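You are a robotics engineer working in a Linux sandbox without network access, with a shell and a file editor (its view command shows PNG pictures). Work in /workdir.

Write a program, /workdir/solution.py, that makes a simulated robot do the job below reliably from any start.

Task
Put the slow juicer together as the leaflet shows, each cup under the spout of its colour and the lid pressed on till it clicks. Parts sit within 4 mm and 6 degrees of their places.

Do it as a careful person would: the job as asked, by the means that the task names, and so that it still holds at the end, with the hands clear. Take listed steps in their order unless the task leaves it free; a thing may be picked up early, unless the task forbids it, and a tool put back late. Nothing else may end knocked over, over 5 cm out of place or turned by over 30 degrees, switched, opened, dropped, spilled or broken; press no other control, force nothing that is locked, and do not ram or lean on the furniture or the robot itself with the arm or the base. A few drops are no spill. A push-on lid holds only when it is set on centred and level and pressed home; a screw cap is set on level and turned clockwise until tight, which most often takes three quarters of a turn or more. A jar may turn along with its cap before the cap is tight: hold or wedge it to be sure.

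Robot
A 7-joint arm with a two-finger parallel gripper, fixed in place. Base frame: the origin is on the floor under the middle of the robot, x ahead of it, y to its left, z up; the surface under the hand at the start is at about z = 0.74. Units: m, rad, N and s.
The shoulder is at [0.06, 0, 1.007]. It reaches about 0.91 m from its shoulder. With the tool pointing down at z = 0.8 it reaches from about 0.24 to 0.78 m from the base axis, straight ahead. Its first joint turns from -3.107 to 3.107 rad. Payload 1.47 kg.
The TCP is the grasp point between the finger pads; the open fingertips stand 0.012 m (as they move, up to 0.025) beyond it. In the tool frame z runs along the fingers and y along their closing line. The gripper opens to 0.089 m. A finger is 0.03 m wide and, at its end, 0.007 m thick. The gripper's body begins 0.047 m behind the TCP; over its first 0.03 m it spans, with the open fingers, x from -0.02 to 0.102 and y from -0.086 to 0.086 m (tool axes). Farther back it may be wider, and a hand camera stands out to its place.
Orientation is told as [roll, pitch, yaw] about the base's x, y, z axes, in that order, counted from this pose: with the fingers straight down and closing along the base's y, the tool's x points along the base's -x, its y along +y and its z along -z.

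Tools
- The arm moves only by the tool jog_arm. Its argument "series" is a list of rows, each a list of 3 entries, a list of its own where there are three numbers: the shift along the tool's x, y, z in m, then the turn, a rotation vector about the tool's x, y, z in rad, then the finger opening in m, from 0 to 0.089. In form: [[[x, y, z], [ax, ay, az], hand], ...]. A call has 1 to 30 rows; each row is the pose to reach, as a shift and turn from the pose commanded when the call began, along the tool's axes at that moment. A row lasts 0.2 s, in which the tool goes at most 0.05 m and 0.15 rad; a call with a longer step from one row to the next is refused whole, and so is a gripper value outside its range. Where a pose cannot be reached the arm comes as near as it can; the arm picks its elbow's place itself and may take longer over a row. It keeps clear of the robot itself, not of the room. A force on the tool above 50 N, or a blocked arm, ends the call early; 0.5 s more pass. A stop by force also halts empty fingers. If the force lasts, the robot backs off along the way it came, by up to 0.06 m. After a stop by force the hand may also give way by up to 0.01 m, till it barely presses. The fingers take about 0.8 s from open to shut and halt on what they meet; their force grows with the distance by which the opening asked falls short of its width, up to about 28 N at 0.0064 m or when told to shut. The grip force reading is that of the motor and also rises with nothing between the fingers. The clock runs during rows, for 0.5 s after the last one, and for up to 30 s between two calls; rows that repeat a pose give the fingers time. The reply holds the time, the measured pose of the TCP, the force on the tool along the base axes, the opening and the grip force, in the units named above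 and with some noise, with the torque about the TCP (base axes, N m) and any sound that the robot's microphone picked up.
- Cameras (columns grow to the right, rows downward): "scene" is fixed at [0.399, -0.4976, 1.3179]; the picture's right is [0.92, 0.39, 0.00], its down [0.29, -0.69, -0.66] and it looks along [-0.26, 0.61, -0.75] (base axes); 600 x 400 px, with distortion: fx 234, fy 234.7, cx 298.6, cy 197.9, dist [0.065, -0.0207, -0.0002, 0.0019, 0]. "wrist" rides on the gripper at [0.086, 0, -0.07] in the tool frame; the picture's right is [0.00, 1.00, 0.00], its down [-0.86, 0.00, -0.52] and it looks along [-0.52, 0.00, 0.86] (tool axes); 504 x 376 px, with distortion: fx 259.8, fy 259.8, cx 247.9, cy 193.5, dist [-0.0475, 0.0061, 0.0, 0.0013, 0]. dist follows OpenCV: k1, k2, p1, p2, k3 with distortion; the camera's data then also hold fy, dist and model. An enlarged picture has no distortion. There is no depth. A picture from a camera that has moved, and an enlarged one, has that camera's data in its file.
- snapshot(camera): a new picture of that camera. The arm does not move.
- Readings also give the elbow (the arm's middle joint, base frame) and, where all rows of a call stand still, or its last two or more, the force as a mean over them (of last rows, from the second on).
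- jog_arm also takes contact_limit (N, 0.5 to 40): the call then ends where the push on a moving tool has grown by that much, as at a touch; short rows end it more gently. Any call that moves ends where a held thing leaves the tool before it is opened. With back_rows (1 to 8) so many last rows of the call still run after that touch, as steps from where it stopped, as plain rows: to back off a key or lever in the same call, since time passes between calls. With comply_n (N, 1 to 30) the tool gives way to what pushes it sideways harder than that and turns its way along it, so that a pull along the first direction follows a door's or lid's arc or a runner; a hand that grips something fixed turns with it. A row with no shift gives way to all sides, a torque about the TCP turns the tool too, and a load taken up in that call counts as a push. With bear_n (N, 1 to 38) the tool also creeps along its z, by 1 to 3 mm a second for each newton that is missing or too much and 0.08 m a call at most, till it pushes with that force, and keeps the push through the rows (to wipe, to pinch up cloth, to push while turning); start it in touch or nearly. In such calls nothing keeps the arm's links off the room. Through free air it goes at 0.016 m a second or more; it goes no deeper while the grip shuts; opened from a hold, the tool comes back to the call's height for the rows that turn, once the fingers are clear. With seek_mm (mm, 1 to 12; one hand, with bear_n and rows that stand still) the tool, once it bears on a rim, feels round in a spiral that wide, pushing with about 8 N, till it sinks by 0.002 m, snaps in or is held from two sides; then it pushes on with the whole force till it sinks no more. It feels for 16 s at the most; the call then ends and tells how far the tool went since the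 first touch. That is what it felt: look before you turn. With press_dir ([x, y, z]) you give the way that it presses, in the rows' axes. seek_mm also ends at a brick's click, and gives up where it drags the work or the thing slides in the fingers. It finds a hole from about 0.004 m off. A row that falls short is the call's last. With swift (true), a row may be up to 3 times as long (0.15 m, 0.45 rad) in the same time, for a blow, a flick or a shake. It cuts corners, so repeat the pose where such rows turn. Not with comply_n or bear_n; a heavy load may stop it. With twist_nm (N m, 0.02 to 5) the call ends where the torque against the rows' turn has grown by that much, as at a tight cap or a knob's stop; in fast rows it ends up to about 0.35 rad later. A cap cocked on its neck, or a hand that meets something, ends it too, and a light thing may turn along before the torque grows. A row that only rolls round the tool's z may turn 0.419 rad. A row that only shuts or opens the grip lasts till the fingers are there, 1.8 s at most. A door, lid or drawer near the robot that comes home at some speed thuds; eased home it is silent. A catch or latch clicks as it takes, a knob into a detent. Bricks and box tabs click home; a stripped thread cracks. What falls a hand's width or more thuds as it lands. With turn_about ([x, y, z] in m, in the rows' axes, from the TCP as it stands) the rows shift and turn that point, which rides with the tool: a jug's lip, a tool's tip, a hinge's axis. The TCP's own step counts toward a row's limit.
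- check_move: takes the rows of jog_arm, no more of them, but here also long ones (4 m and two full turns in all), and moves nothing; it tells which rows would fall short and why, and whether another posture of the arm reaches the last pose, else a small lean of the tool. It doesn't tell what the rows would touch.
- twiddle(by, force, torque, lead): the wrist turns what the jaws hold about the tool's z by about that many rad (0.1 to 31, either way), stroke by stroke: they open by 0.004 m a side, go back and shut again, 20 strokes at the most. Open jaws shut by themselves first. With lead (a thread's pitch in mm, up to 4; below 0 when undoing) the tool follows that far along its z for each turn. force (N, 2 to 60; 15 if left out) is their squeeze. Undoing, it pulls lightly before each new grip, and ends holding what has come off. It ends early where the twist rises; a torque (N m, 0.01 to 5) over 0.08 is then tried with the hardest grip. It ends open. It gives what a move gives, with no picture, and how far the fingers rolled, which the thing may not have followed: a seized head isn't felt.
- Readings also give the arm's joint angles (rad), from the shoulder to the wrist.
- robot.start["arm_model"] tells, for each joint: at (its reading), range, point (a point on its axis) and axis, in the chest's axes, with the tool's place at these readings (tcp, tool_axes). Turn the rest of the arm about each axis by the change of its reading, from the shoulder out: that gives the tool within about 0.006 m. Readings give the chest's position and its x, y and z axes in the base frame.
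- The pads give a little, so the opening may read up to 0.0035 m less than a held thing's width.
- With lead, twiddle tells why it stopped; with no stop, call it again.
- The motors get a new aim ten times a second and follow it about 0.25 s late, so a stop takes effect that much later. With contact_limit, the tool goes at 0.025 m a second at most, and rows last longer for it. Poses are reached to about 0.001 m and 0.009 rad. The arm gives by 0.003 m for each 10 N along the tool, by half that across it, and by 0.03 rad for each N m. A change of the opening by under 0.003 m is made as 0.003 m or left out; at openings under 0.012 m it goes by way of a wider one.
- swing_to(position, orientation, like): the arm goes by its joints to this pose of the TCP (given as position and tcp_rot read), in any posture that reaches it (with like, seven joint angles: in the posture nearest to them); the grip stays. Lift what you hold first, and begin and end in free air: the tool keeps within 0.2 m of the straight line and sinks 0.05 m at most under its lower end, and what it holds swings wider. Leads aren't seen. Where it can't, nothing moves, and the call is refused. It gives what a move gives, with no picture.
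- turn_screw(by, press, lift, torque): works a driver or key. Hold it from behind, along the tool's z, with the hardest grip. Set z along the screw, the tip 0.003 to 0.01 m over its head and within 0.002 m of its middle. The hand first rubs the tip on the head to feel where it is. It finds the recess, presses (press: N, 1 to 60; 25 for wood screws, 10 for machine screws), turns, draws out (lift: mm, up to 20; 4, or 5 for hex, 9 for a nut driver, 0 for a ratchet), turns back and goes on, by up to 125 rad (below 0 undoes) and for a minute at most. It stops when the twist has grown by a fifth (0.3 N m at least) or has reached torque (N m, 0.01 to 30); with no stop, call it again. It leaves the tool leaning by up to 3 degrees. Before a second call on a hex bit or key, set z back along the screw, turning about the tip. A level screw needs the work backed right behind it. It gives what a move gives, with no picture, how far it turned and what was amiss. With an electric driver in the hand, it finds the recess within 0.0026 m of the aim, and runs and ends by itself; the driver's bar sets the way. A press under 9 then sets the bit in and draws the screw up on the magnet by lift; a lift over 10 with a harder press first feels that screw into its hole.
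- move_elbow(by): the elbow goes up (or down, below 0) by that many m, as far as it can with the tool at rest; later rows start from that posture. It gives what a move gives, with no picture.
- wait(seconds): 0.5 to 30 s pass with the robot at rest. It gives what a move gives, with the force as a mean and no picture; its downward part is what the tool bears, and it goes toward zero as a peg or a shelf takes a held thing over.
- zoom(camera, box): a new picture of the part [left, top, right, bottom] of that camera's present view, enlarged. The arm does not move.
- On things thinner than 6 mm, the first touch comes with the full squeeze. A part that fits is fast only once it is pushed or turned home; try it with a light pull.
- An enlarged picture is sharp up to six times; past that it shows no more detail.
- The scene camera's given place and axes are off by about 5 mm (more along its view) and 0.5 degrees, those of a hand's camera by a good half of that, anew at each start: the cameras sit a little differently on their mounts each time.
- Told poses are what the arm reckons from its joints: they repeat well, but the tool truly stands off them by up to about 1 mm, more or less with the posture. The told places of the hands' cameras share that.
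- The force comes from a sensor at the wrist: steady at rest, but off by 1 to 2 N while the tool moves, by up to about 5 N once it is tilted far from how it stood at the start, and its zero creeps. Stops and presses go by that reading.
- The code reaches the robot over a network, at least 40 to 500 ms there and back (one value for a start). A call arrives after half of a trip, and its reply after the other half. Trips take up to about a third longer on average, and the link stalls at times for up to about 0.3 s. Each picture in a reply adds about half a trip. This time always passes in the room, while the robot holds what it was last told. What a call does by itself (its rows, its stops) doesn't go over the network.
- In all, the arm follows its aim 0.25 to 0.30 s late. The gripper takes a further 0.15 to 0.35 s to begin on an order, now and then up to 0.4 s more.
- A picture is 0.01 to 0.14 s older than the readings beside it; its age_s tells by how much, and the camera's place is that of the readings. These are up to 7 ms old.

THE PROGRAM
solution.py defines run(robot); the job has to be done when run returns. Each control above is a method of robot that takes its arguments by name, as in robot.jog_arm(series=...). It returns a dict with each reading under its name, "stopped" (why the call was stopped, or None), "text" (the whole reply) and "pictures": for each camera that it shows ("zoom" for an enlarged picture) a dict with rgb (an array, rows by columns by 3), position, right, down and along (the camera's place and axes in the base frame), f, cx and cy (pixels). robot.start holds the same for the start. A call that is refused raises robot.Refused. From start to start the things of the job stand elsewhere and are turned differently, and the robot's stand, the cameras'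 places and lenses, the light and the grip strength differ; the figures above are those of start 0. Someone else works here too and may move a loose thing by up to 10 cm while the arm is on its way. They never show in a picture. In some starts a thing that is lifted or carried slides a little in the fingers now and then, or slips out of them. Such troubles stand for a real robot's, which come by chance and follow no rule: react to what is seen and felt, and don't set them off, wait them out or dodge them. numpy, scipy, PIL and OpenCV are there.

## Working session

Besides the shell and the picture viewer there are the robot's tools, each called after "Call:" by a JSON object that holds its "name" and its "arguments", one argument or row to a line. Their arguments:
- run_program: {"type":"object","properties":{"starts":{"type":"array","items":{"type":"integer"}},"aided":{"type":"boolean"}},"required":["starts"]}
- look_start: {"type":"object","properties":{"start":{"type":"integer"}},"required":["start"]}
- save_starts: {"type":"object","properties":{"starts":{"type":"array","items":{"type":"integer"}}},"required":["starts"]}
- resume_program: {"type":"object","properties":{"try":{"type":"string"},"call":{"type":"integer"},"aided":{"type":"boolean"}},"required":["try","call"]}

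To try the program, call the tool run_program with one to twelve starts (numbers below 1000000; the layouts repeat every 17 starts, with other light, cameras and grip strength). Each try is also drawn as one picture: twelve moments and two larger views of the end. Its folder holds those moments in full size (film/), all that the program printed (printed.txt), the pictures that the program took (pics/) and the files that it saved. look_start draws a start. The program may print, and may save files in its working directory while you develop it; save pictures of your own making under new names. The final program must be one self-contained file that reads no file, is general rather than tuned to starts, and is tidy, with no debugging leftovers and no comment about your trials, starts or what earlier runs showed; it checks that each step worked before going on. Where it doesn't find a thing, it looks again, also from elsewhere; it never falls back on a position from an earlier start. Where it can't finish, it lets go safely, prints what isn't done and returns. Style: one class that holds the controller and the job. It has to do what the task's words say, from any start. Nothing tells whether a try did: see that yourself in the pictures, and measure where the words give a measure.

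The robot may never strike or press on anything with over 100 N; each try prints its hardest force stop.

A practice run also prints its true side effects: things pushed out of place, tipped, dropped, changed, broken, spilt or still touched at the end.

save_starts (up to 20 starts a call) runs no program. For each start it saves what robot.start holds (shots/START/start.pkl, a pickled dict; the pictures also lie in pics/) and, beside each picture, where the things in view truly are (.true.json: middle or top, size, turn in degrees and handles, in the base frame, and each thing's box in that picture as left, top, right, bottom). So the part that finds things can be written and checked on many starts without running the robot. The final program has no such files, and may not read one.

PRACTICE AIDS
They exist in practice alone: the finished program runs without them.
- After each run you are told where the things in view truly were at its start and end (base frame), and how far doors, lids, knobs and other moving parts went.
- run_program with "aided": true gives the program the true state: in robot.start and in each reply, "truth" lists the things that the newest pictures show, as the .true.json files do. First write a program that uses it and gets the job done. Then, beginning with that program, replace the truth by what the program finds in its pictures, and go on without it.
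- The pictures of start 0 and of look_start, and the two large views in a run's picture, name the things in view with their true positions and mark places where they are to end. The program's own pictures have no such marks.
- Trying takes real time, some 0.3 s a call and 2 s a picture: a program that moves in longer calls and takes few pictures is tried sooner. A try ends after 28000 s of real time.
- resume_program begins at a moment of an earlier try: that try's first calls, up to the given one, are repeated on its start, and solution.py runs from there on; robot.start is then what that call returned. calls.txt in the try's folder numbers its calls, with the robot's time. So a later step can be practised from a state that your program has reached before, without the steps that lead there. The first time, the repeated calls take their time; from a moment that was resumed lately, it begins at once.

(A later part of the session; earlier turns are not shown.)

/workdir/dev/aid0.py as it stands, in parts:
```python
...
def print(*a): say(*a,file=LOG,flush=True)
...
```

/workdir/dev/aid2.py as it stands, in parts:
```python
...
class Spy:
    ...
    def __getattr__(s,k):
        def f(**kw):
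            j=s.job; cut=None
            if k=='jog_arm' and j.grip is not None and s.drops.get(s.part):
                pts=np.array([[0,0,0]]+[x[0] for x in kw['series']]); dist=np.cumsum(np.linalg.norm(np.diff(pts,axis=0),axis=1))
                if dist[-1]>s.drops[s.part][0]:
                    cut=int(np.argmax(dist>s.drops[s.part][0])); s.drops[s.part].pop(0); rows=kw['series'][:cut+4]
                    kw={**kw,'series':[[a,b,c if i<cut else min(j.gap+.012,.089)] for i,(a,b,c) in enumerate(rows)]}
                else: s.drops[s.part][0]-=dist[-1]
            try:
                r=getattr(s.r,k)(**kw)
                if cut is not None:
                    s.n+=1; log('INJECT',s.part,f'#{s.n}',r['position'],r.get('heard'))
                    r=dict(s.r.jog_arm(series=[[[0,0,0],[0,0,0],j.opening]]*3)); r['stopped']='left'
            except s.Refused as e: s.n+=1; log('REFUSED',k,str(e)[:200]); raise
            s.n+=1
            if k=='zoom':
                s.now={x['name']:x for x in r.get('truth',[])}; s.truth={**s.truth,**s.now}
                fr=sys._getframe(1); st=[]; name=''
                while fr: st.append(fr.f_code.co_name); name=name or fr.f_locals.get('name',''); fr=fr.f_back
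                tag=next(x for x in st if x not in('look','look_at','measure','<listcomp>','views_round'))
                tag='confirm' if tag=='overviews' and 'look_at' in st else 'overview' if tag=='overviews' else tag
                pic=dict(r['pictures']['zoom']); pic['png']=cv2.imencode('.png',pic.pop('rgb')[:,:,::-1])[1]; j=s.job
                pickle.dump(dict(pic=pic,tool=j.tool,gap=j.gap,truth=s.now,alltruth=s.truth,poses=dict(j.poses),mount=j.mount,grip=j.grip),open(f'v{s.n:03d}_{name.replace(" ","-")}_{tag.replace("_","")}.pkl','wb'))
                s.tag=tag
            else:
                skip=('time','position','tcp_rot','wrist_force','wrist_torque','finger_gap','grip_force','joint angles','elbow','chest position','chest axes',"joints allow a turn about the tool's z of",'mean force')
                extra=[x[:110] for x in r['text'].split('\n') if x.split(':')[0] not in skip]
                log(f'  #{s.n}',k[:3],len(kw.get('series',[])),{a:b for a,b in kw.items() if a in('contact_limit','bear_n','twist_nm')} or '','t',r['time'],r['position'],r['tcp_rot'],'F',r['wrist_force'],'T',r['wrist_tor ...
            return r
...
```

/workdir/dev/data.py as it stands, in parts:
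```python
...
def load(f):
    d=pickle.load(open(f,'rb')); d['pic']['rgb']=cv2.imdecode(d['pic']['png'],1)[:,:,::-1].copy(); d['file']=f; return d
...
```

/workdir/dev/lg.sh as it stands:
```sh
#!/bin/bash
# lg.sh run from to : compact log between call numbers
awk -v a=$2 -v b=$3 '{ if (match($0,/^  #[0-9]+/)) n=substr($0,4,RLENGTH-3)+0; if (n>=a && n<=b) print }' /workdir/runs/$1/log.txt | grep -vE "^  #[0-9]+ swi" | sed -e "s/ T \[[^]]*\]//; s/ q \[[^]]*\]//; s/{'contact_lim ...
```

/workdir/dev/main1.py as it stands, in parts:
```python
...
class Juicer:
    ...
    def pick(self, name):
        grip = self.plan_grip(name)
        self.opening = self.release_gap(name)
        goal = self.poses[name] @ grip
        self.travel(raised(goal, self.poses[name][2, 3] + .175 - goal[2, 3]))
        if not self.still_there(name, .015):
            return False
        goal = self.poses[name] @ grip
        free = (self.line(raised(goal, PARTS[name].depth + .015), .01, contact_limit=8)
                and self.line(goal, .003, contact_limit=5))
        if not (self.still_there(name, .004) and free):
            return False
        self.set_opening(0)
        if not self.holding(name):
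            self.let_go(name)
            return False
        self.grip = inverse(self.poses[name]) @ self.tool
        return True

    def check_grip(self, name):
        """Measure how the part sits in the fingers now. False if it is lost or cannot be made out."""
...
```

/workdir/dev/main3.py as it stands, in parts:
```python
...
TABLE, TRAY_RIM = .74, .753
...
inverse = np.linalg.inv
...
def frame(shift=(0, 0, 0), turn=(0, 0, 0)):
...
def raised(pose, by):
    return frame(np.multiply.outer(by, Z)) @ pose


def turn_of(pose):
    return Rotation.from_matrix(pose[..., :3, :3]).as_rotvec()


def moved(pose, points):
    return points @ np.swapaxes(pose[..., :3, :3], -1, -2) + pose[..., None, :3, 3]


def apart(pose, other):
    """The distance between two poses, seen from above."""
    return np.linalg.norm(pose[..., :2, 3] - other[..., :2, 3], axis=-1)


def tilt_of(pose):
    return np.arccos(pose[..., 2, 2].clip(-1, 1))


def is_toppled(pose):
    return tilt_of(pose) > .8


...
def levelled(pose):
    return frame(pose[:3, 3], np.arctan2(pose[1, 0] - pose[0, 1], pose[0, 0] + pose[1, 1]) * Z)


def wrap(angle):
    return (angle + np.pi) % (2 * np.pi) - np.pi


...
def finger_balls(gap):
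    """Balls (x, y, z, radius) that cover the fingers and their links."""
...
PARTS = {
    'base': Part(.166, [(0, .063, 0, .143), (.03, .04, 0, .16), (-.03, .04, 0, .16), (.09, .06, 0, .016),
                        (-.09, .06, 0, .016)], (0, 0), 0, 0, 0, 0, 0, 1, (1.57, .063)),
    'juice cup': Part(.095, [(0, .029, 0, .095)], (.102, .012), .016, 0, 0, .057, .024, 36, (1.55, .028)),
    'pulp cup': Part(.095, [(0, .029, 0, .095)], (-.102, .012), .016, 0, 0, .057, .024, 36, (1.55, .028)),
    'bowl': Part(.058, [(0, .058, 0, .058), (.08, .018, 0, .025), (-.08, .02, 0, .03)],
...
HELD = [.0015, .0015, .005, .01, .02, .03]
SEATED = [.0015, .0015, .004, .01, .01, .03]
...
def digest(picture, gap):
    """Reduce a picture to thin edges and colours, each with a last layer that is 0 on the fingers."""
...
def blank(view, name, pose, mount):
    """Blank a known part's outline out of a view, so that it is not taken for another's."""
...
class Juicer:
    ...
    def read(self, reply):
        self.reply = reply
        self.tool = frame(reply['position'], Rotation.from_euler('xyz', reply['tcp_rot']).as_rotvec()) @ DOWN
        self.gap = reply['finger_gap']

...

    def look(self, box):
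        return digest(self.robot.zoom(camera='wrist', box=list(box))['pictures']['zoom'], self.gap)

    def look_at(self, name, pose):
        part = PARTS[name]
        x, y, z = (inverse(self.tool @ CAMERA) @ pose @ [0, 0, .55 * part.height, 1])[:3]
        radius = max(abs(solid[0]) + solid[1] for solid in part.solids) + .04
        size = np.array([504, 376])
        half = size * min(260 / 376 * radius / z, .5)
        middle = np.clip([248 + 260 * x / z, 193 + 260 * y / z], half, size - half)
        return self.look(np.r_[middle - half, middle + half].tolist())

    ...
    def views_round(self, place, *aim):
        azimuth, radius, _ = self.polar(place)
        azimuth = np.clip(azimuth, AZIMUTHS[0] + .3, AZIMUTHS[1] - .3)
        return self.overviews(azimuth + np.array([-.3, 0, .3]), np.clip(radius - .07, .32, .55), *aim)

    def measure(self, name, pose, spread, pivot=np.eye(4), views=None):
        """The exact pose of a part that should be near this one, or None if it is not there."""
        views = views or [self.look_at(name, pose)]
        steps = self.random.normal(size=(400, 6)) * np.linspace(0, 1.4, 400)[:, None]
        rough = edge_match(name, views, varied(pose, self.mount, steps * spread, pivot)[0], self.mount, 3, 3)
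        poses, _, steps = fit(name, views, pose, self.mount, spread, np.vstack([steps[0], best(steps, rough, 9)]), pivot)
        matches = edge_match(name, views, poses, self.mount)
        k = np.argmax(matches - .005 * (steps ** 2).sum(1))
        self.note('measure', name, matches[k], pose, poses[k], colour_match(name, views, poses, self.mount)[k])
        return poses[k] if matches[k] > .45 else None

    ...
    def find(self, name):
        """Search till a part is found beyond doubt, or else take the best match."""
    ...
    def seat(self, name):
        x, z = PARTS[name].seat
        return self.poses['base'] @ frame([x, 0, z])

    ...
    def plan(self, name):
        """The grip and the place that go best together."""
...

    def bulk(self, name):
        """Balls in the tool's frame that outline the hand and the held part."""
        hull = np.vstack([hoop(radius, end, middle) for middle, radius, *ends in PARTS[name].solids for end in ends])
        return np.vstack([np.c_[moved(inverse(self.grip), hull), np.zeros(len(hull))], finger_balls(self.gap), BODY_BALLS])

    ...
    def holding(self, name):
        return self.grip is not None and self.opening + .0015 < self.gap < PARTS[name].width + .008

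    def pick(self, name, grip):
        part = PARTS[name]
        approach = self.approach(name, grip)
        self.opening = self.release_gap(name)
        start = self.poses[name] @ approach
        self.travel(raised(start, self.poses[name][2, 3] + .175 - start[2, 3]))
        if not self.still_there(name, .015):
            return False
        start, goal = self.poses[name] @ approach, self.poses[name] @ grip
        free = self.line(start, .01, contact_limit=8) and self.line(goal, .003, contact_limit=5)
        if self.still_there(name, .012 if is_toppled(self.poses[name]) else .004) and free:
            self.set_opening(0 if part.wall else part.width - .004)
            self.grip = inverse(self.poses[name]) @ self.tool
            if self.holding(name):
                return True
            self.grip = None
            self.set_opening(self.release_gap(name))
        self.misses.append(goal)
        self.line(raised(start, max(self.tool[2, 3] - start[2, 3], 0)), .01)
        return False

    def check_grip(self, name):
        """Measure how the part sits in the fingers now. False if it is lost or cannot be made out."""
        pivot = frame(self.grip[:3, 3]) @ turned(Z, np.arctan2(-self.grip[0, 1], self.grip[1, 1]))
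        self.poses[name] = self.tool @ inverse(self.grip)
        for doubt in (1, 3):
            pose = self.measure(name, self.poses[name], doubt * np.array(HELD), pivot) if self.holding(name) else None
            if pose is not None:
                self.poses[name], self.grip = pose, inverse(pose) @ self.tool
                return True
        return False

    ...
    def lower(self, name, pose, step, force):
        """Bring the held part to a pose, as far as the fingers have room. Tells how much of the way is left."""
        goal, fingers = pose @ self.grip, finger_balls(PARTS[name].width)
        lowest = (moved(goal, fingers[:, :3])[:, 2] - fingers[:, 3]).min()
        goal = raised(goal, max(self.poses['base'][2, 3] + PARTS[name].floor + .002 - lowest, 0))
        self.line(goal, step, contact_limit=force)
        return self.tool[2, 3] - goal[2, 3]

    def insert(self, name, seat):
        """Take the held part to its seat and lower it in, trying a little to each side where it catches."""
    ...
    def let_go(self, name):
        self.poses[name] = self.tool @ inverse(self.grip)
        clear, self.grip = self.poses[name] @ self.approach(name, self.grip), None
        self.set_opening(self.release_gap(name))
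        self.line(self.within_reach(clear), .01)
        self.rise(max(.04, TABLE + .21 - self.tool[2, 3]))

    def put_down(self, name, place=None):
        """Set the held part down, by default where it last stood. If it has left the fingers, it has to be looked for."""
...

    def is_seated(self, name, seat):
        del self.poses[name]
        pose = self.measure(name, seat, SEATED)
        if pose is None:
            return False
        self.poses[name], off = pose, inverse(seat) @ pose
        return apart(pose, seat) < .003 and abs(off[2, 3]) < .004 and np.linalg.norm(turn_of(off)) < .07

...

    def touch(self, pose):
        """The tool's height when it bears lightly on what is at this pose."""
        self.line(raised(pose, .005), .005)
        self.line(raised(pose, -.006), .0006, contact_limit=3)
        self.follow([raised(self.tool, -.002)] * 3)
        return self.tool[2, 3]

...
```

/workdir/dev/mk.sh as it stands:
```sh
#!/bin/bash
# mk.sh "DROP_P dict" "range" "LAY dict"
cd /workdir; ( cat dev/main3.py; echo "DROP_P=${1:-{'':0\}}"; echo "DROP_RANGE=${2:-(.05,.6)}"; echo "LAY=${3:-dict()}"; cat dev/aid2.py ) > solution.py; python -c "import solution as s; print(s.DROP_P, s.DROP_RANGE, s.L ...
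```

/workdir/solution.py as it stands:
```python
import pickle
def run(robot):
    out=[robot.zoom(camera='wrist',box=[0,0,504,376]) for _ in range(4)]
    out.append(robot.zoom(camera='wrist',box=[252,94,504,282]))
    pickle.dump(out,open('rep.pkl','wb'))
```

```bash
cd /workdir/dev; python - <<'EOF'
s=open('main3.py').read()
def rep(a,b):
    global s
    assert s.count(a)==1,(s.count(a),a)
    s=s.replace(a,b)
rep('''    def look(self, box):
        return digest(self.robot.zoom(camera='wrist', box=list(box))['pictures']['zoom'], self.gap)
''','''    def look(self, box, name=None):
        """A view of part of the wrist camera's field, in which the known parts other than the named one are blanked."""
        view = digest(self.robot.zoom(camera='wrist', box=box)['pictures']['zoom'], self.gap)
        for other in (self.poses.keys() if self.grip is None else {'base'}) - {name}:
            blank(view, other, self.poses[other], self.mount)
        return view
''')
rep("return self.look(np.r_[middle - half, middle + half].tolist())","return self.look(np.r_[middle - half, middle + half].tolist(), name)")
rep("def measure(self, name, pose, spread, pivot=np.eye(4), views=None):","def measure(self, name, pose, spread, pivot=np.eye(4), views=None, least=.45):")
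rep("return poses[k] if matches[k] > .45 else None","return poses[k] if matches[k] > least else None")
rep('''        for doubt in (1, 3):
            pose = self.measure(name, self.poses[name], doubt * np.array(HELD), pivot) if self.holding(name) else None
            if pose is not None:
''','''        if not self.holding(name):
            return False
        views = [self.look_at(name, self.poses[name])]
        for doubt, least in ((1, .45), (3, .55), (1, .25)):
            pose = self.measure(name, self.poses[name], doubt * np.array(HELD), pivot, views, least)
            if pose is not None:
''')
rep('''        goal, fingers = pose @ self.grip, finger_balls(PARTS[name].width)
        lowest = (moved(goal, fingers[:, :3])[:, 2] - fingers[:, 3]).min()
        goal = raised(goal, max(self.poses['base'][2, 3] + PARTS[name].floor + .002 - lowest, 0))
''','''        goal = self.off_rims(name, pose @ self.grip)
''')
rep('''    def bulk(self, name):''','''    def off_rims(self, name, tool):
        """A tool pose at a part in the machine, raised till the fingers are above the rims of the parts round it."""
        fingers = finger_balls(PARTS[name].width)
        lowest = (moved(tool, fingers[:, :3])[:, 2] - fingers[:, 3]).min()
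        return raised(tool, max(self.poses['base'][2, 3] + PARTS[name].floor + .002 - lowest, 0))

    def bulk(self, name):''')
rep('''        start, goal = self.poses[name] @ approach, self.poses[name] @ grip
''','''        start, goal = self.poses[name] @ approach, self.poses[name] @ grip
        if apart(self.poses[name], self.poses['base']) < .03:
            goal = self.off_rims(name, goal)
''')
a=s.index('    def is_seated(self'); b=s.index('    def touch(self')
s=s[:a]+'''    def is_seated(self, name):
        """Whether a part, as last measured, is well within the tolerance of its place."""
        folds, off = PARTS[name].folds, inverse(self.seat(name)) @ self.poses[name]
        turn = wrap(folds * turn_of(levelled(off))[2]) / folds if folds < 36 else 0
        return np.hypot(*off[:2, 3]) < .003 and abs(off[2, 3]) < .004 and max(tilt_of(off), abs(turn)) < .07

    def inspect(self, name, seat, views=None):
        """Measure a part in its seat, and forget it if it is not there."""
        self.poses[name] = self.measure(name, seat, SEATED, views=views)
        if self.poses[name] is None:
            del self.poses[name]

    def install(self, name):
        """Take a part to its seat, standing it up first if it has fallen over."""
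        for _ in range(12):
            if name not in self.poses:
                self.find(name)
            if self.is_seated(name):
                return
            pose = self.poses[name]
            if name not in self.spots or (tilt_of(pose) < .06 and pose[2, 3] < TABLE + .009):
                self.spots[name] = frame([*pose[:2, 3], TABLE])
            grip, place = self.plan(name)
            if not self.pick(name, grip):
                continue
            if is_toppled(pose):
                self.put_down(name, place)
            elif self.insert(name, place):
                self.let_go(name)
                self.inspect(name, place)
            else:
                self.put_down(name)
        raise RuntimeError(f'the {name} would not go into its place')

'''+s[b:]
open('main3.py','w').write(s)
EOF
grep -n "def work" -A24 main3.py
```

```text
966:    def work(self):
967-        try:
968-            self.survey()
969-            for name in STEPS:
970-                self.install(name)
971-                if name == 'lid':
972-                    self.press_lid()
973-                self.done.add(name)
974-            for name in CUPS:
975-                seat = self.seat(name)
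976-                if self.measure(name, seat, SEATED, views=self.views_round(seat, name, seat)) is None:
977-                    del self.poses[name]
978-                    self.done.remove(name)
979-                    self.install(name)
980-                    self.done.add(name)
981-        except (RuntimeError, self.robot.Refused) as trouble:
982-            print(f'Stopped: {trouble}. Not done:', ', '.join(step for step in STEPS if step not in self.done))
983-            if self.grip is not None:
984-                self.put_down(name)
985-        self.travel(self.stance(self.shoulder + [.35, 0, 1.2]))
986-
987-    def note(self, *a):
988-        pass
989-
990-
```

```bash
cd /workdir/dev; python - <<'EOF'
s=open('main3.py').read()
def rep(a,b):
    global s
    assert s.count(a)==1,(s.count(a),a)
    s=s.replace(a,b)
rep('''    def inspect(self, name, seat, views=None):
        """Measure a part in its seat, and forget it if it is not there."""
        self.poses[name] = self.measure(name, seat, SEATED, views=views)
        if self.poses[name] is None:
            del self.poses[name]
''','''    def inspect(self, name, seat):
        """Measure a part in its seat, and forget it if it is not there."""
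        self.poses[name] = self.measure(name, seat, SEATED)
        if self.poses[name] is None:
            del self.poses[name]
''')
rep("views=self.views_round(seat, name, seat)) is None:","views=self.views_round(seat, name, seat), least=.3) is None:")
open('main3.py','w').write(s)
s=open('aid2.py').read()
rep("""            s.tag=tag""","""            s.tag=tag""")
rep("""tag='confirm' if""","""tag='is_seated' if tag=='inspect' else 'confirm' if""")
open('aid2.py','w').write(s)
EOF
cd /workdir; dev/mk.sh
```

```text
{'': 0} (0.05, 0.6) {}
```

Call:
{"name": "run_program", "arguments": {
  "starts": [132,137,131,134,135,136,138,139,140,141,142,143],
  "aided": true
}}

```text
start 132: the program ran to its end; ended at 471 s after 261 calls; force stops 0; side effects: none; picture: runs/031_start132/film.png
truly, at the start (base frame, m): juicer motor base middle [0.42, 0.406, 0.823], turned 65.0 degrees; juice cup middle [0.476, 0.185, 0.792], turned -138.0 degrees; pulp cup middle [0.159, 0.499, 0.792], turned -52.0 degrees; juicing bowl middle [0.214, 0.618, 0.774], turned -52.0 degrees; wiper cage middle [0.064, 0.661, 0.779], turned -52.0 degrees; strainer basket middle [0.6, 0.289, 0.786], turned 6.0 degrees; auger middle [0.556, 0.14, 0.79], turned -43.0 degrees; pusher middle [0.619, 0.059, 0.789], turned -43.0 degrees; feed chute lid middle [0.688, 0.156, 0.807], turned -43.0 degrees; white drying tray middle [0.608, 0.176, 0.746], turned -43.0 degrees
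truly, at the end (base frame, m): juicer motor base middle [0.42, 0.406, 0.823], turned 65.0 degrees; juice cup middle [0.463, 0.499, 0.799], turned -52.0 degrees; pulp cup middle [0.377, 0.313, 0.799], turned -166.0 degrees; juicing bowl middle [0.42, 0.406, 0.904], turned 65.0 degrees; wiper cage middle [0.42, 0.407, 0.913], turned -102.0 degrees; strainer basket middle [0.42, 0.406, 0.92], turned 32.0 degrees; auger middle [0.421, 0.406, 0.928], turned 5.0 degrees; pusher middle [0.421, 0.407, 1.026], turned -8.0 degrees; feed chute lid middle [0.42, 0.406, 0.985], turned -8.0 degrees

start 137: the program ran to its end; ended at 492 s after 263 calls; force stops 0; side effects: none; picture: runs/031_start137/film.png
truly, at the start (base frame, m): juicer motor base middle [0.345, 0.43, 0.823], turned -45.0 degrees; juice cup middle [0.318, 0.237, 0.787], turned -21.0 degrees; pulp cup middle [0.157, 0.417, 0.787], turned 36.0 degrees; juicing bowl middle [0.146, 0.626, 0.774], turned -45.0 degrees; wiper cage middle [-0.008, 0.651, 0.779], turned -45.0 degrees; strainer basket middle [0.536, 0.274, 0.786], turned -64.0 degrees; auger middle [0.501, 0.125, 0.79], turned -39.0 degrees; pusher middle [0.559, 0.05, 0.789], turned -97.0 degrees; feed chute lid middle [0.632, 0.15, 0.807], turned -39.0 degrees; white drying tray middle [0.551, 0.164, 0.746], turned -39.0 degrees
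truly, at the end (base frame, m): juicer motor base middle [0.345, 0.43, 0.823], turned -45.0 degrees; juice cup middle [0.416, 0.358, 0.799], turned -95.0 degrees; pulp cup middle [0.273, 0.501, 0.799], turned 42.0 degrees; juicing bowl middle [0.345, 0.43, 0.904], turned -45.0 degrees; wiper cage middle [0.346, 0.429, 0.913], turned -106.0 degrees; strainer basket middle [0.345, 0.43, 0.92], turned -38.0 degrees; auger middle [0.346, 0.43, 0.928], turned 15.0 degrees; pusher middle [0.344, 0.43, 1.026], turned -52.0 degrees; feed chute lid middle [0.345, 0.43, 0.985], turned 6.0 degrees

start 131: the program ran to its end; ended at 499 s after 255 calls; force stops 0; side effects: none; picture: runs/031_start131/film.png
truly, at the start (base frame, m): juicer motor base middle [0.327, 0.42, 0.823], turned -128.0 degrees; juice cup middle [0.46, 0.223, 0.792], turned -58.0 degrees; pulp cup middle [0.086, 0.55, 0.792], turned -68.0 degrees; juicing bowl middle [0.162, 0.651, 0.774], turned -41.0 degrees; wiper cage middle [0.007, 0.665, 0.779], turned -41.0 degrees; strainer basket middle [0.548, 0.285, 0.786], turned 31.0 degrees; auger middle [0.517, 0.147, 0.79], turned -58.0 degrees; pusher middle [0.558, 0.053, 0.789], turned -58.0 degrees; feed chute lid middle [0.649, 0.129, 0.807], turned -58.0 degrees; white drying tray middle [0.577, 0.169, 0.746], turned -58.0 degrees
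truly, at the end (base frame, m): juicer motor base middle [0.327, 0.42, 0.823], turned -128.0 degrees; juice cup middle [0.265, 0.34, 0.799], turned 85.0 degrees; pulp cup middle [0.389, 0.5, 0.799], turned -76.0 degrees; juicing bowl middle [0.326, 0.42, 0.904], turned -128.0 degrees; wiper cage middle [0.325, 0.42, 0.913], turned -69.0 degrees; strainer basket middle [0.327, 0.42, 0.92], turned 54.0 degrees; auger middle [0.326, 0.421, 0.928], turned -9.0 degrees; pusher middle [0.326, 0.42, 1.026], turned -5.0 degrees; feed chute lid middle [0.326, 0.42, 0.985], turned -6.0 degrees

start 134: the program ran to its end; ended at 512 s after 283 calls; force stops 0; side effects: none; picture: runs/031_start134/film.png
truly, at the start (base frame, m): juicer motor base middle [0.302, 0.523, 0.823], turned -120.0 degrees; juice cup middle [0.422, 0.317, 0.792], turned -56.0 degrees; pulp cup middle [0.105, 0.572, 0.792], turned -45.0 degrees; juicing bowl middle [0.146, 0.697, 0.774], turned -45.0 degrees; wiper cage middle [-0.008, 0.721, 0.779], turned -45.0 degrees; strainer basket middle [0.542, 0.361, 0.786], turned -142.0 degrees; auger middle [0.481, 0.243, 0.79], turned -56.0 degrees; pusher middle [0.5, 0.164, 0.789], turned -167.0 degrees; feed chute lid middle [0.613, 0.228, 0.807], turned -56.0 degrees; white drying tray middle [0.54, 0.266, 0.746], turned -56.0 degrees
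truly, at the end (base frame, m): juicer motor base middle [0.302, 0.523, 0.823], turned -120.0 degrees; juice cup middle [0.251, 0.434, 0.799], turned 114.0 degrees; pulp cup middle [0.352, 0.61, 0.799], turned -75.0 degrees; juicing bowl middle [0.301, 0.522, 0.904], turned -120.0 degrees; wiper cage middle [0.302, 0.522, 0.913], turned -59.0 degrees; strainer basket middle [0.302, 0.523, 0.92], turned -113.0 degrees; auger middle [0.302, 0.522, 0.928], turned -62.0 degrees; pusher middle [0.302, 0.522, 1.026], turned -97.0 degrees; feed chute lid middle [0.301, 0.522, 0.985], turned -7.0 degrees

start 135: the program ran to its end; ended at 527 s after 261 calls; force stops 0; side effects: none; picture: runs/031_start135/film.png
truly, at the start (base frame, m): juicer motor base middle [0.698, 0.103, 0.823], turned -172.0 degrees; juice cup middle [0.621, -0.064, 0.792], turned -55.0 degrees; pulp cup middle [0.555, 0.249, 0.787], turned 29.0 degrees; juicing bowl middle [0.717, 0.389, 0.774], turned -90.0 degrees; wiper cage middle [0.625, 0.515, 0.779], turned -90.0 degrees; strainer basket middle [0.724, -0.086, 0.786], turned -93.0 degrees; auger middle [0.606, -0.155, 0.79], turned -93.0 degrees; pusher middle [0.585, -0.255, 0.789], turned -93.0 degrees; feed chute lid middle [0.704, -0.245, 0.807], turned -93.0 degrees
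truly, at the end (base frame, m): juicer motor base middle [0.698, 0.103, 0.823], turned -172.0 degrees; juice cup middle [0.596, 0.089, 0.799], turned -17.0 degrees; pulp cup middle [0.799, 0.118, 0.799], turned 47.0 degrees; juicing bowl middle [0.698, 0.104, 0.904], turned -172.0 degrees; wiper cage middle [0.698, 0.105, 0.913], turned -176.0 degrees; strainer basket middle [0.697, 0.103, 0.92], turned -46.0 degrees; auger middle [0.698, 0.103, 0.928], turned -50.0 degrees; pusher middle [0.698, 0.104, 1.026], turned -35.0 degrees; feed chute lid middle [0.698, 0.104, 0.985], turned -46.0 degrees

start 136: the program ran to its end; ended at 564 s after 307 calls; force stops 0; side effects: none; picture: runs/031_start136/film.png
truly, at the start (base frame, m): juicer motor base middle [0.498, 0.16, 0.823], turned -90.0 degrees; juice cup middle [0.378, 0.033, 0.787], turned 112.0 degrees; pulp cup middle [0.379, 0.38, 0.792], turned -90.0 degrees; juicing bowl middle [0.496, 0.44, 0.774], turned -90.0 degrees; wiper cage middle [0.404, 0.566, 0.779], turned -90.0 degrees; strainer basket middle [0.505, -0.072, 0.786], turned -90.0 degrees; auger middle [0.391, -0.147, 0.79], turned -90.0 degrees; pusher middle [0.37, -0.261, 0.789], turned -24.0 degrees; feed chute lid middle [0.493, -0.232, 0.807], turned -90.0 degrees; white drying tray middle [0.453, -0.16, 0.746], turned -90.0 degrees
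truly, at the end (base frame, m): juicer motor base middle [0.498, 0.16, 0.823], turned -90.0 degrees; juice cup middle [0.498, 0.059, 0.799], turned 82.0 degrees; pulp cup middle [0.497, 0.262, 0.799], turned -110.0 degrees; juicing bowl middle [0.497, 0.161, 0.904], turned -90.0 degrees; wiper cage middle [0.496, 0.162, 0.913], turned -90.0 degrees; strainer basket middle [0.498, 0.16, 0.92], turned -59.0 degrees; auger middle [0.498, 0.16, 0.928], turned -30.0 degrees; pusher middle [0.496, 0.161, 1.026], turned 35.0 degrees; feed chute lid middle [0.497, 0.161, 0.985], turned -40.0 degrees

start 138: the program ran to its end; ended at 511 s after 288 calls; force stops 0; side effects: none; picture: runs/031_start138/film.png
truly, at the start (base frame, m): juicer motor base middle [0.391, 0.391, 0.823], turned -50.0 degrees; juice cup middle [0.367, 0.214, 0.787], turned 92.0 degrees; pulp cup middle [0.126, 0.469, 0.792], turned 52.0 degrees; juicing bowl middle [0.181, 0.591, 0.774], turned -45.0 degrees; wiper cage middle [0.027, 0.615, 0.779], turned -45.0 degrees; strainer basket middle [0.559, 0.22, 0.786], turned -42.0 degrees; auger middle [0.538, 0.085, 0.79], turned -42.0 degrees; pusher middle [0.603, 0.005, 0.789], turned -42.0 degrees; feed chute lid middle [0.67, 0.104, 0.807], turned -42.0 degrees; grey drying tray middle [0.122, 0.589, 0.746], turned -45.0 degrees
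truly, at the end (base frame, m): juicer motor base middle [0.391, 0.391, 0.823], turned -50.0 degrees; juice cup middle [0.456, 0.313, 0.799], turned 117.0 degrees; pulp cup middle [0.325, 0.469, 0.799], turned 122.0 degrees; juicing bowl middle [0.391, 0.39, 0.904], turned -50.0 degrees; wiper cage middle [0.392, 0.39, 0.913], turned -110.0 degrees; strainer basket middle [0.391, 0.391, 0.92], turned -22.0 degrees; auger middle [0.391, 0.391, 0.928], turned 11.0 degrees; pusher middle [0.391, 0.39, 1.026], turned 8.0 degrees; feed chute lid middle [0.391, 0.39, 0.985], turned -2.0 degrees

start 139: the program ran to its end; ended at 576 s after 261 calls; force stops 0; side effects: none; picture: runs/031_start139/film.png
truly, at the start (base frame, m): juicer motor base middle [0.389, 0.385, 0.823], turned -170.0 degrees; juice cup middle [0.449, 0.163, 0.792], turned -45.0 degrees; pulp cup middle [0.141, 0.484, 0.792], turned -134.0 degrees; juicing bowl middle [0.181, 0.591, 0.774], turned -45.0 degrees; wiper cage middle [0.027, 0.615, 0.779], turned -45.0 degrees; strainer basket middle [0.549, 0.235, 0.786], turned -45.0 degrees; auger middle [0.522, 0.102, 0.79], turned -45.0 degrees; pusher middle [0.6, -0.002, 0.789], turned -66.0 degrees; feed chute lid middle [0.654, 0.114, 0.807], turned -45.0 degrees; white drying tray middle [0.575, 0.136, 0.746], turned -45.0 degrees; slow juicer leaflet middle [0.615, 0.589, 0.873], turned -51.0 degrees
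truly, at the end (base frame, m): juicer motor base middle [0.389, 0.385, 0.823], turned -170.0 degrees; juice cup middle [0.289, 0.368, 0.799], turned 55.0 degrees; pulp cup middle [0.489, 0.403, 0.799], turned -154.0 degrees; juicing bowl middle [0.389, 0.385, 0.904], turned -171.0 degrees; wiper cage middle [0.389, 0.384, 0.913], turned -110.0 degrees; strainer basket middle [0.388, 0.385, 0.92], turned -23.0 degrees; auger middle [0.389, 0.385, 0.928], turned 11.0 degrees; pusher middle [0.388, 0.385, 1.026], turned -16.0 degrees; feed chute lid middle [0.389, 0.385, 0.985], turned -6.0 degrees

start 140: the program ran to its end; ended at 456 s after 259 calls; force stops 0; side effects: none; picture: runs/031_start140/film.png
truly, at the start (base frame, m): juicer motor base middle [0.438, 0.391, 0.823], turned -50.0 degrees; juice cup middle [0.528, 0.175, 0.792], turned -48.0 degrees; pulp cup middle [0.185, 0.488, 0.792], turned 32.0 degrees; juicing bowl middle [0.252, 0.591, 0.774], turned -45.0 degrees; wiper cage middle [0.098, 0.615, 0.779], turned -45.0 degrees; strainer basket middle [0.632, 0.242, 0.786], turned -48.0 degrees; auger middle [0.598, 0.11, 0.79], turned -48.0 degrees; pusher middle [0.436, 0.211, 0.784], turned -139.0 degrees; feed chute lid middle [0.73, 0.115, 0.807], turned -48.0 degrees; white drying tray middle [0.652, 0.142, 0.746], turned -48.0 degrees
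truly, at the end (base frame, m): juicer motor base middle [0.438, 0.391, 0.823], turned -50.0 degrees; juice cup middle [0.502, 0.313, 0.799], turned -68.0 degrees; pulp cup middle [0.372, 0.468, 0.799], turned 111.0 degrees; juicing bowl middle [0.438, 0.391, 0.904], turned -50.0 degrees; wiper cage middle [0.438, 0.391, 0.913], turned -111.0 degrees; strainer basket middle [0.438, 0.391, 0.92], turned -28.0 degrees; auger middle [0.438, 0.391, 0.928], turned -50.0 degrees; pusher middle [0.437, 0.39, 1.026], turned -109.0 degrees; feed chute lid middle [0.438, 0.391, 0.985], turned -8.0 degrees

start 141: the program ran to its end; ended at 506 s after 290 calls; force stops 0; side effects: none; picture: runs/031_start141/film.png
truly, at the start (base frame, m): juicer motor base middle [0.598, 0.174, 0.823], turned -92.0 degrees; juice cup middle [0.492, -0.033, 0.792], turned -93.0 degrees; pulp cup middle [0.467, 0.278, 0.787], turned 136.0 degrees; juicing bowl middle [0.596, 0.44, 0.774], turned -90.0 degrees; wiper cage middle [0.504, 0.566, 0.779], turned -90.0 degrees; strainer basket middle [0.613, -0.059, 0.786], turned -93.0 degrees; auger middle [0.496, -0.128, 0.79], turned -93.0 degrees; pusher middle [0.461, -0.256, 0.789], turned -114.0 degrees; feed chute lid middle [0.594, -0.218, 0.807], turned -93.0 degrees; white drying tray middle [0.557, -0.144, 0.746], turned -93.0 degrees
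truly, at the end (base frame, m): juicer motor base middle [0.598, 0.174, 0.823], turned -92.0 degrees; juice cup middle [0.595, 0.072, 0.799], turned 147.0 degrees; pulp cup middle [0.6, 0.276, 0.799], turned 134.0 degrees; juicing bowl middle [0.597, 0.174, 0.904], turned -91.0 degrees; wiper cage middle [0.597, 0.175, 0.913], turned -151.0 degrees; strainer basket middle [0.598, 0.174, 0.92], turned -64.0 degrees; auger middle [0.598, 0.174, 0.928], turned -33.0 degrees; pusher middle [0.597, 0.175, 1.026], turned -85.0 degrees; feed chute lid middle [0.597, 0.174, 0.985], turned -58.0 degrees

start 142: the program ran to its end; ended at 768 s after 369 calls; force stops 0; side effects: none; picture: runs/031_start142/film.png
truly, at the start (base frame, m): juicer motor base middle [0.51, 0.383, 0.823], turned -122.0 degrees; juice cup middle [0.567, 0.215, 0.792], turned -47.0 degrees; pulp cup middle [0.301, 0.416, 0.787], turned 23.0 degrees; juicing bowl middle [0.287, 0.626, 0.774], turned -45.0 degrees; wiper cage middle [0.133, 0.651, 0.779], turned -45.0 degrees; strainer basket middle [0.685, 0.293, 0.786], turned 16.0 degrees; auger middle [0.637, 0.15, 0.79], turned -47.0 degrees; pusher middle [0.717, 0.041, 0.789], turned 39.0 degrees; feed chute lid middle [0.769, 0.157, 0.807], turned -47.0 degrees
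truly, at the end (base frame, m): juicer motor base middle [0.51, 0.383, 0.823], turned -122.0 degrees; juice cup middle [0.456, 0.296, 0.799], turned -110.0 degrees; pulp cup middle [0.562, 0.47, 0.799], turned 12.0 degrees; juicing bowl middle [0.51, 0.382, 0.904], turned -122.0 degrees; wiper cage middle [0.51, 0.381, 0.913], turned -62.0 degrees; strainer basket middle [0.511, 0.383, 0.92], turned 35.0 degrees; auger middle [0.509, 0.383, 0.928], turned -1.0 degrees; pusher middle [0.51, 0.383, 1.026], turned 90.0 degrees; feed chute lid middle [0.51, 0.382, 0.985], turned -44.0 degrees

start 143: the program ran to its end; ended at 554 s after 261 calls; force stops 0; side effects: none; picture: runs/031_start143/film.png
truly, at the start (base frame, m): juicer motor base middle [0.356, 0.303, 0.823], turned 113.0 degrees; juice cup middle [0.504, 0.132, 0.792], turned -42.0 degrees; pulp cup middle [0.176, 0.431, 0.792], turned -45.0 degrees; juicing bowl middle [0.216, 0.556, 0.774], turned -45.0 degrees; wiper cage middle [0.062, 0.58, 0.779], turned -45.0 degrees; strainer basket middle [0.6, 0.21, 0.786], turned -42.0 degrees; auger middle [0.58, 0.075, 0.79], turned -42.0 degrees; pusher middle [0.655, -0.023, 0.789], turned 3.0 degrees; feed chute lid middle [0.711, 0.095, 0.807], turned -42.0 degrees; white drying tray middle [0.631, 0.113, 0.746], turned -42.0 degrees
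truly, at the end (base frame, m): juicer motor base middle [0.356, 0.303, 0.823], turned 113.0 degrees; juice cup middle [0.315, 0.396, 0.799], turned 91.0 degrees; pulp cup middle [0.394, 0.209, 0.799], turned -142.0 degrees; juicing bowl middle [0.355, 0.303, 0.904], turned 112.0 degrees; wiper cage middle [0.355, 0.304, 0.913], turned -67.0 degrees; strainer basket middle [0.356, 0.304, 0.92], turned -19.0 degrees; auger middle [0.356, 0.303, 0.928], turned -5.0 degrees; pusher middle [0.355, 0.302, 1.026], turned 46.0 degrees; feed chute lid middle [0.355, 0.303, 0.985], turned -9.0 degrees
```

```bash
cd /workdir; python dev/ev2.py 031 40 | cut -c1-600; cat > dev/yaws.py <<'EOF'
import sys,glob,pickle
for d in sys.argv[2:]:
    last=None; out=[]
    for f in sorted(glob.glob(f'/workdir/runs/{d}/v*.pkl')):
        t=pickle.load(open(f,'rb'))['truth'].get(sys.argv[1])
        if t and t['centre'][2]>.89 and (t['yaw'],round(t['centre'][2],3))!=last: last=(t['yaw'],round(t['centre'][2],3)); out.append(f"{f.split('/')[-1][:-4]}:{last}")
    print(d,*out)
EOF
python dev/yaws.py "wiper cage" 031_start132 031_start135; grep "^is_seated cage" runs/031_start13[25]/log.txt
```

```text
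== 031_start131 255  | check#161 auger q0.77 e3 t1/0 
== 031_start132 261  | #39 ['out of reach, approached as far as the arm can: row 15 (row 15: the arm is stretched; s; check#83 bowl q0.51 e1 t0/0; check#86 bowl q0.46 e1 t0/1; check#88 bowl q0.47 e1 t0/0; check#91 bowl q0.43 e2 t0/0; check#91 bowl q0.46 e3 t2/0; check#91 bowl q0.43 e2 t0/0; check#189 lid q0.54 e1 t0/0; check#191 lid q0.53 e3 t1/0; check#194 lid q0.57 e3 t0/1; is_se#240 pusher q0.59 e2 t0/0 
== 031_start134 283  | still#176 lid q0.24 e28 t0/0; L#194 1.2e1t0; plan lid 0:0/0; is_se#217 q1.24 e2 t0/0; is_se#262 pusher q0.59 e0 t0/0 
== 031_start135 261  | #61 ['out of reach, approached as far as the arm can: row 14 (row 14: the arm is stretched; s; #62 ['out of reach, approached as far as the arm can: row 1 (row 1: the arm is stretched; sho 
== 031_start136 307  | L#41 0.89e5t0; check#100 bowl q1.29 e1 t1/0; still#121 cage q0.32 e98 t0/1; L#140 1.0e4t0; plan cage 0:0/0; is_se#165 q1.26 e2 t0/0 
== 031_start137 263  | check#92 bowl q0.56 e5 t0/1 
== 031_start138 288  | still#30 juice cup q0.21 e67 t0/0; L#49 1.04e2t0; plan juice cup 0:10/1; is_se#75 q1.21 e0 t0/0 
== 031_start139 261  |  
== 031_start140 259  |  
== 031_start141 290  | check#37 juice cup q1.34 e2 t0/0; still#80 bowl q0.35 e18 t0/0; L#99 1.2e2t0; plan bowl 0:0/0; is_se#122 q0.97 e1 t0/0 
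== 031_start142 369  | #62 ['out of reach, approached as far as the arm can: row 9 (row 9: the arm is stretched; sho; check#91 bowl q0.44 e1 t2/0; check#91 bowl q0.43 e3 t2/0; check#91 bowl q0.44 e1 t2/0; SLIP#152 z[0.6049, 0.2372, 0.8788]; L#173 0.95e2t0; plan auger 0:0/0; stop#194; stop#199; is_se#204 q0.78 e2 t0/0; check#215 lid q0.5 e35 t1/1; check#218 lid q0.19 e51 t0/28; check#218 lid q0.3 e46 t2/28; check#218 lid q0.19 e51 t0/28; check#220 lid q0.19 e52 t0/29; check#220 lid q0.26 e37 t2/29; check#220 lid q0.19 e52 t0/29; check#223 lid q0.19 e52 t0/28; check#223 lid q0.3 e32 t6/28; check
== 031_start143 261  |  
031_start132 v109_cage_checkgrip:(-103.0, 0.995) v111_cage_checkgrip:(-104.0, 0.985) v114_cage_checkgrip:(-104.0, 0.923) v118_cage_isseated:(-102.0, 0.913)
031_start135 v111_cage_checkgrip:(-174.0, 0.996) v113_cage_checkgrip:(-173.0, 0.985) v116_cage_checkgrip:(-172.0, 0.924) v120_cage_isseated:(-176.0, 0.913)
runs/031_start132/log.txt:is_seated cage #118 q 0.93 d [-0.5  1.2 -1.3] [-0.1  0.1  1. ] at [0.4191 0.4075 0.9113] err [-0.9  0.5 -1.7] ttilt 0 tyaw -102.0 yaw 6.5 tilt 0.2 0.96
runs/031_start135/log.txt:is_seated cage #120 q 1.11 d [-1.   0.9 -1. ] [-0.1 -0.1 -3.9] at [0.697  0.1041 0.9123] err [-1.  -0.9 -0.7] ttilt 0 tyaw -176.0 yaw -56.0 tilt 0.2 0.96
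```

```bash
cd /workdir; python - <<'EOF'
import re,glob
for f in sorted(glob.glob('runs/0[23]*/log.txt')):
    o=[]
    for l in open(f):
        m=re.match(r'(\w+) cage #(\d+) q (\S+).*ttilt (\d+) tyaw (\S+) yaw (\S+)',l)
        if m and int(m[4])<6 and float(m[3])>.5:
            e=(float(m[6])-float(m[5])+30)%60-30
            if abs(e)>4: o.append(f'{m[1][:5]}#{m[2]}:{e:.0f}')
    if o: print(f[5:17],*o[:10])
EOF
dev/lg.sh 031_start142 205 300 165 | grep -v "^search\|^confirm\|jog 2  " | head -75
```

```text
026_start132 searc#24:-17 still#566:-11 still#569:-11 check#573:-11 check#576:-11 check#578:-11 check#583:-11 is_se#587:-10
029_start131 check#230:-12
031_start132 searc#24:-29 still#99:29 still#102:-11 check#106:-12 check#109:-11 check#111:-10 check#114:-10 is_se#118:-12
  #207 jog 7  [0.7705, 0.1577, 0.9191] [-0.007, 0.174, 3.14] F [-0.1, -0.3, -0.2] g 0.0732 0.2 
still_there lid #208 q 1.13 d [0.4 0.4 0.3] [-0.1 -0.2 -0. ] at [0.7706 0.1566 0.8072] err [ 1.6 -0.4  0.2] ttilt 0 tilt 0.2 0.96
  #209 jog 3 c8 [0.7691, 0.1568, 0.9077] [0.002, 0.173, 3.142] F [-0.2, -0.2, 0.0] g 0.0732 0.0 
  #210 jog 20 c5 [0.7691, 0.1569, 0.852] [0.004, 0.182, -3.142] F [0.2, -0.3, -0.3] g 0.0732 0.1 
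still_there lid #211 q 1.02 d [-0.3  0.4  0.7] [-0.  -0.1 -0. ] at [0.7704 0.1569 0.808 ] err [ 1.4 -0.1  1. ] ttilt 0 tilt 0.1 0.96
levels lid [ 36.  58. 258.]
  #213 jog 4  [0.7694, 0.1568, 0.8888] [0.003, 0.187, -3.142] F [0.2, -0.1, 1.4] g 0.0504 19.1 
  #214 jog 13  [0.6563, 0.2869, 0.8881] [0.002, 0.182, -2.829] F [0.6, -1.0, 1.6] g 0.0501 17.9 
check_grip lid #215 q 0.50 d [ 4.  -1.  -1.4] [-0.2 -1.  -0.1] at [0.6602 0.2863 0.8424] err [-4.8 -2.7 34.4] ttilt 1 tilt 1.2 0.8
  #216 jog 16  [0.6569, 0.2864, 1.1082] [0.003, 0.178, -2.829] F [0.0, -0.4, -1.2] g 0.0501 17.7 
  #217 jog 14  [0.5102, 0.381, 1.1127] [0.008, 0.187, -2.47] F [1.4, -1.9, 2.6] g 0.0504 18.7 
check_grip lid #218 q 0.19 d [-2.5 -1.1 10.2] [0.  1.2 0. ] at [0.513  0.3814 1.0772] err [-31.  -16.6  37.2] ttilt 28 tilt 0.5 0.7
check_grip lid #218 q 0.30 d [-14.9   4.4 -42.2] [2.2 1.4 0.1] at [0.5022 0.3851 1.0248] err [-41.8 -12.9 -15.2] ttilt 28 tilt 1.8 0.78
check_grip lid #218 q 0.19 d [-2.6 -0.4 10.2] [0.2 1.  0. ] at [0.5128 0.3819 1.0772] err [-31.2 -16.1  37.2] ttilt 28 tilt 0.5 0.68
  #219 jog 12 c5 [0.5095, 0.382, 1.1128] [0.007, 0.182, -2.47] F [0.8, -0.2, 1.0] g 0.0504 18.4 ['STOP3
check_grip lid #220 q 0.19 d [-1.9 -1.6 10.1] [-0.1  1.1 -0. ] at [0.5125 0.3818 1.0772] err [-31.5 -17.2  37.2] ttilt 29 tilt 0.4 0.62
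check_grip lid #220 q 0.26 d [ -3.8   6.7 -39.6] [2.2 0.2 0.2] at [0.5113 0.3875 1.0275] err [-32.7 -11.5 -12.5] ttilt 29 tilt 2.0 0.61
check_grip lid #220 q 0.19 d [-2.2 -1.7  9.9] [-0.1  1.1 -0. ] at [0.5123 0.3817 1.077 ] err [-31.7 -17.3  37. ] ttilt 29 tilt 0.5 0.61
levels lid [0. 0. 0.]
check_grip lid #223 q 0.19 d [-2.1 -0.4 10.3] [0.1 0.7 0. ] at [0.5123 0.3824 1.0774] err [-31.7 -16.6  37.4] ttilt 28 tilt 0.2 0.67
check_grip lid #223 q 0.30 d [  8.7  10.6 -44. ] [-0.3 -4.6  0.3] at [0.5183 0.3902 1.0228] err [-25.7  -8.8 -17.2] ttilt 28 tilt 5.5 0.82
check_grip lid #223 q 0.20 d [-2.2 -0.6 10.3] [0.1 0.9 0. ] at [0.5123 0.3823 1.0774] err [-31.7 -16.7  37.4] ttilt 28 tilt 0.1 0.65
  #225 jog 27  [0.7672, 0.1569, 1.1133] [-0.009, 0.384, -2.972] F [-0.2, -0.1, -1.4] g 0.0501 18.0 
check_grip lid #226 q 0.44 d [  9.4   0.  -10.9] [-0.3 -3.1 -0.1] at [0.786  0.1575 1.0574] err [-15.   -3.5  17.4] ttilt 21 tilt 15.8 0.68
check_grip lid #226 q 0.91 d [ 31.1   2.7 -26.6] [-1.6 -8.5 -0.5] at [0.802  0.1607 1.0399] err [ 1.  -0.3 -0.1] ttilt 21 tilt 21.3 0.88
  #227 jog 20 c3 [0.7666, 0.1569, 1.0343] [-0.016, 0.26, -2.967] F [0.1, -0.1, -0.9] g 0.0501 17.9 
  #228 jog 20 c3 [0.7652, 0.1557, 0.9531] [-0.018, 0.134, -2.967] F [0.0, 0.0, -1.4] g 0.0501 18.1 
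  #229 jog 20 c3 [0.7641, 0.1553, 0.8952] [-0.026, 0.038, -2.96] F [0.1, -0.4, -1.2] g 0.0501 18.2 ['STOP16
  #231 jog 7  [0.7636, 0.155, 0.9502] [-0.032, 0.115, -2.96] F [0.1, -0.2, -0.1] g 0.0729 0.1 
  #232 jog 3  [0.764, 0.1554, 0.9903] [-0.033, 0.157, -2.96] F [0.0, -0.3, 0.1] g 0.0729 0.1 
plan lid 0 10.0 0.4 0.107
  #233 jog 5  [0.7636, 0.1551, 1.0851] [-0.044, 0.316, -2.962] F [-0.2, -0.1, -0.1] g 0.0729 0.1 
  #235 jog 7  [0.7679, 0.1548, 0.9269] [0.011, 0.199, -2.44] F [-0.3, -0.2, 0.1] g 0.0729 0.1 
still_there lid #236 q 0.71 d [-0.5 -1.4 -3. ] [-0.7 -0.6  0. ] at [0.7723 0.1554 0.8113] err [ 1.3 -1.6 -0.7] ttilt 4 tilt 0.9 0.96
  #237 jog 3 c8 [0.7705, 0.1556, 0.9112] [0.017, 0.175, -2.444] F [0.1, -0.1, 0.1] g 0.0729 0.1 
  #238 jog 20 c5 [0.7702, 0.1558, 0.8558] [0.017, 0.175, -2.444] F [0.1, -0.2, 0.2] g 0.0729 0.0 
still_there lid #239 q 0.60 d [-0.4 -0.1  2.1] [-0.9 -0.  -0.1] at [0.7725 0.1556 0.8133] err [ 1.5 -1.4  1.3] ttilt 4 tilt 0.9 0.96
levels lid [ 31. 210. 252.]
  #241 jog 4  [0.7704, 0.1556, 0.8871] [0.019, 0.176, -2.445] F [-0.1, -0.1, -1.2] g 0.0507 17.6 
  #242 jog 14  [0.6474, 0.2917, 0.8889] [0.021, 0.176, -2.452] F [0.1, -0.3, -1.5] g 0.0507 17.8 
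check_grip lid #243 q 0.88 d [ 1.2 -1.1  0.5] [-0.6 -0.8 -0. ] at [0.6502 0.2912 0.8455] err [1.2 0.2 0.5] ttilt 2 tilt 1.4 0.95
  #244 jog 16  [0.6482, 0.2903, 1.1101] [0.021, 0.178, -2.452] F [0.2, -0.3, -1.4] g 0.0507 17.2 
  #245 jog 13  [0.5074, 0.3828, 1.1094] [0.003, 0.185, -2.475] F [0.2, -0.3, -1.1] g 0.0504 17.1 
check_grip lid #246 q 0.80 d [-0.   0.6 -0.7] [0.  0.1 0. ] at [0.5102 0.3838 1.0653] err [ 0.2 -0.2  0.3] ttilt 0 tilt 0.5 0.95
  #247 jog 12 c5 [0.5087, 0.3811, 1.0589] [0.003, 0.185, -2.475] F [0.0, 0.0, -1.3] g 0.0504 16.9 
check_grip lid #248 q 0.83 d [-0.5  0.1 -0. ] [ 0. -0.  0.] at [0.511  0.3822 1.0147] err [1.  0.2 0.7] ttilt 0 tilt 0.5 0.95
  #249 jog 4  [0.5087, 0.3821, 1.0459] [0.002, 0.171, -2.475] F [-0.3, 0.0, -1.4] g 0.0504 17.3 
  #250 jog 8 c4 [0.5082, 0.3819, 1.0329] [-0.004, 0.178, -2.485] F [0.0, -0.3, -1.4] g 0.0504 16.5 
check_grip lid #251 q 0.84 d [-0.1 -0.2 -0.5] [-0.1  0.1  0. ] at [0.51   0.383  0.9882] err [0.  0.  0.2] ttilt 0 tilt 0.1 0.95
left lid 0.3
  #253 jog 7  [0.508, 0.3819, 1.0874] [-0.004, 0.178, -2.485] F [-0.1, -0.5, -0.1] g 0.0732 0.1 
  #254 jog 3  [0.5081, 0.3815, 1.1272] [-0.004, 0.178, -2.485] F [0.2, -0.3, -0.2] g 0.0732 0.0 
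is_seated lid #255 q 1.11 d [-0.2 -0.5 -1. ] [ 0.1 -0.1  0. ] at [0.51   0.3822 0.9869] err [ 1.   0.2 -0.1] ttilt 0 tilt 0.2 0.96
  #256 jog 4  [0.4925, 0.3681, 1.0998] [-0.005, -0.002, -2.435] F [0.1, -0.1, 0.0] g 0.0 19.4 
  #257 jog 6  [0.4931, 0.3664, 1.0802] [0.002, 0.002, -2.435] F [0.1, -0.2, 0.1] g 0.0 19.3 
  #258 jog 21 c3 [0.4923, 0.3677, 1.0745] [0.002, 0.004, -2.435] F [0.3, 0.1, 0.3] g 0.0 17.7 ['STOP14
  #259 jog 3  [0.4922, 0.3678, 1.0744] [0.002, 0.005, -2.435] F [0.0, 0.2, 2.5] g 0.0 17.7 
  #260 jog 3  [0.4923, 0.368, 1.0744] [0.002, 0.007, -2.435] F [-0.2, -0.3, 5.0] g 0.0 18.1 
  #261 jog 3  [0.4921, 0.3677, 1.0743] [0.002, 0.011, -2.435] F [0.3, 0.1, 7.5] g 0.0 18.1 
  #262 jog 3  [0.4918, 0.368, 1.0741] [0.004, 0.012, -2.437] F [0.3, -0.7, 10.4] g 0.0 18.1 
  #263 jog 3  [0.4918, 0.3676, 1.0738] [0.002, 0.014, -2.435] F [-0.8, -0.6, 12.9] g 0.0 18.3 
  #264 jog 3  [0.4916, 0.3677, 1.0736] [0.002, 0.014, -2.435] F [-1.8, -1.3, 14.7] g 0.0 18.0 
  #265 jog 3  [0.4923, 0.3677, 1.0733] [0.004, 0.021, -2.435] F [0.5, -0.4, 16.7] g 0.0 18.0 ['heard: snap']
press [ 0.5 -0.4 16.7] snap
  #266 jog 3  [0.4929, 0.3683, 1.0732] [-0.002, -0.009, -2.438] F [2.4, 1.6, 9.1] g 0.0 18.3 
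  #267 jog 9 c3 [0.4926, 0.3681, 1.0733] [0.001, -0.012, -2.438] F [-0.3, -0.7, 0.8] g 0.0 18.1 ['STOP7
  #268 jog 3  [0.4926, 0.3681, 1.0733] [0.002, -0.009, -2.438] F [-0.3, -0.6, 2.7] g 0.0 17.4 
sunk 1.1
  #269 jog 7  [0.4927, 0.3674, 1.121] [0.002, -0.01, -2.438] F [-0.1, -0.2, -0.2] g 0.0 19.3 
plan pusher 0 5.0 0.2 0.091
  #270 jog 3  [0.4931, 0.3676, 1.1598] [0.002, -0.014, -2.438] F [0.0, 0.1, -0.2] g 0.0735 0.0 
  #272 jog 9  [0.7174, 0.0392, 0.9198] [0.007, 0.087, -2.789] F [-0.2, -0.2, 0.1] g 0.0735 0.0 
still_there pusher #273 q 1.18 d [ 2.5 19.   1.1] [-0.2 -0.2 -0. ] at [0.7211 0.0589 0.789 ] err [ 1.1 -1.1 -0. ] ttilt 0 tilt 0.3 0.96
plan pusher 0 5.0 0.2 0.091
  #274 jog 9  [0.7187, 0.0387, 1.1604] [0.054, 0.236, -2.782] F [0.0, -0.1, 0.2] g 0.0735 0.1 
```

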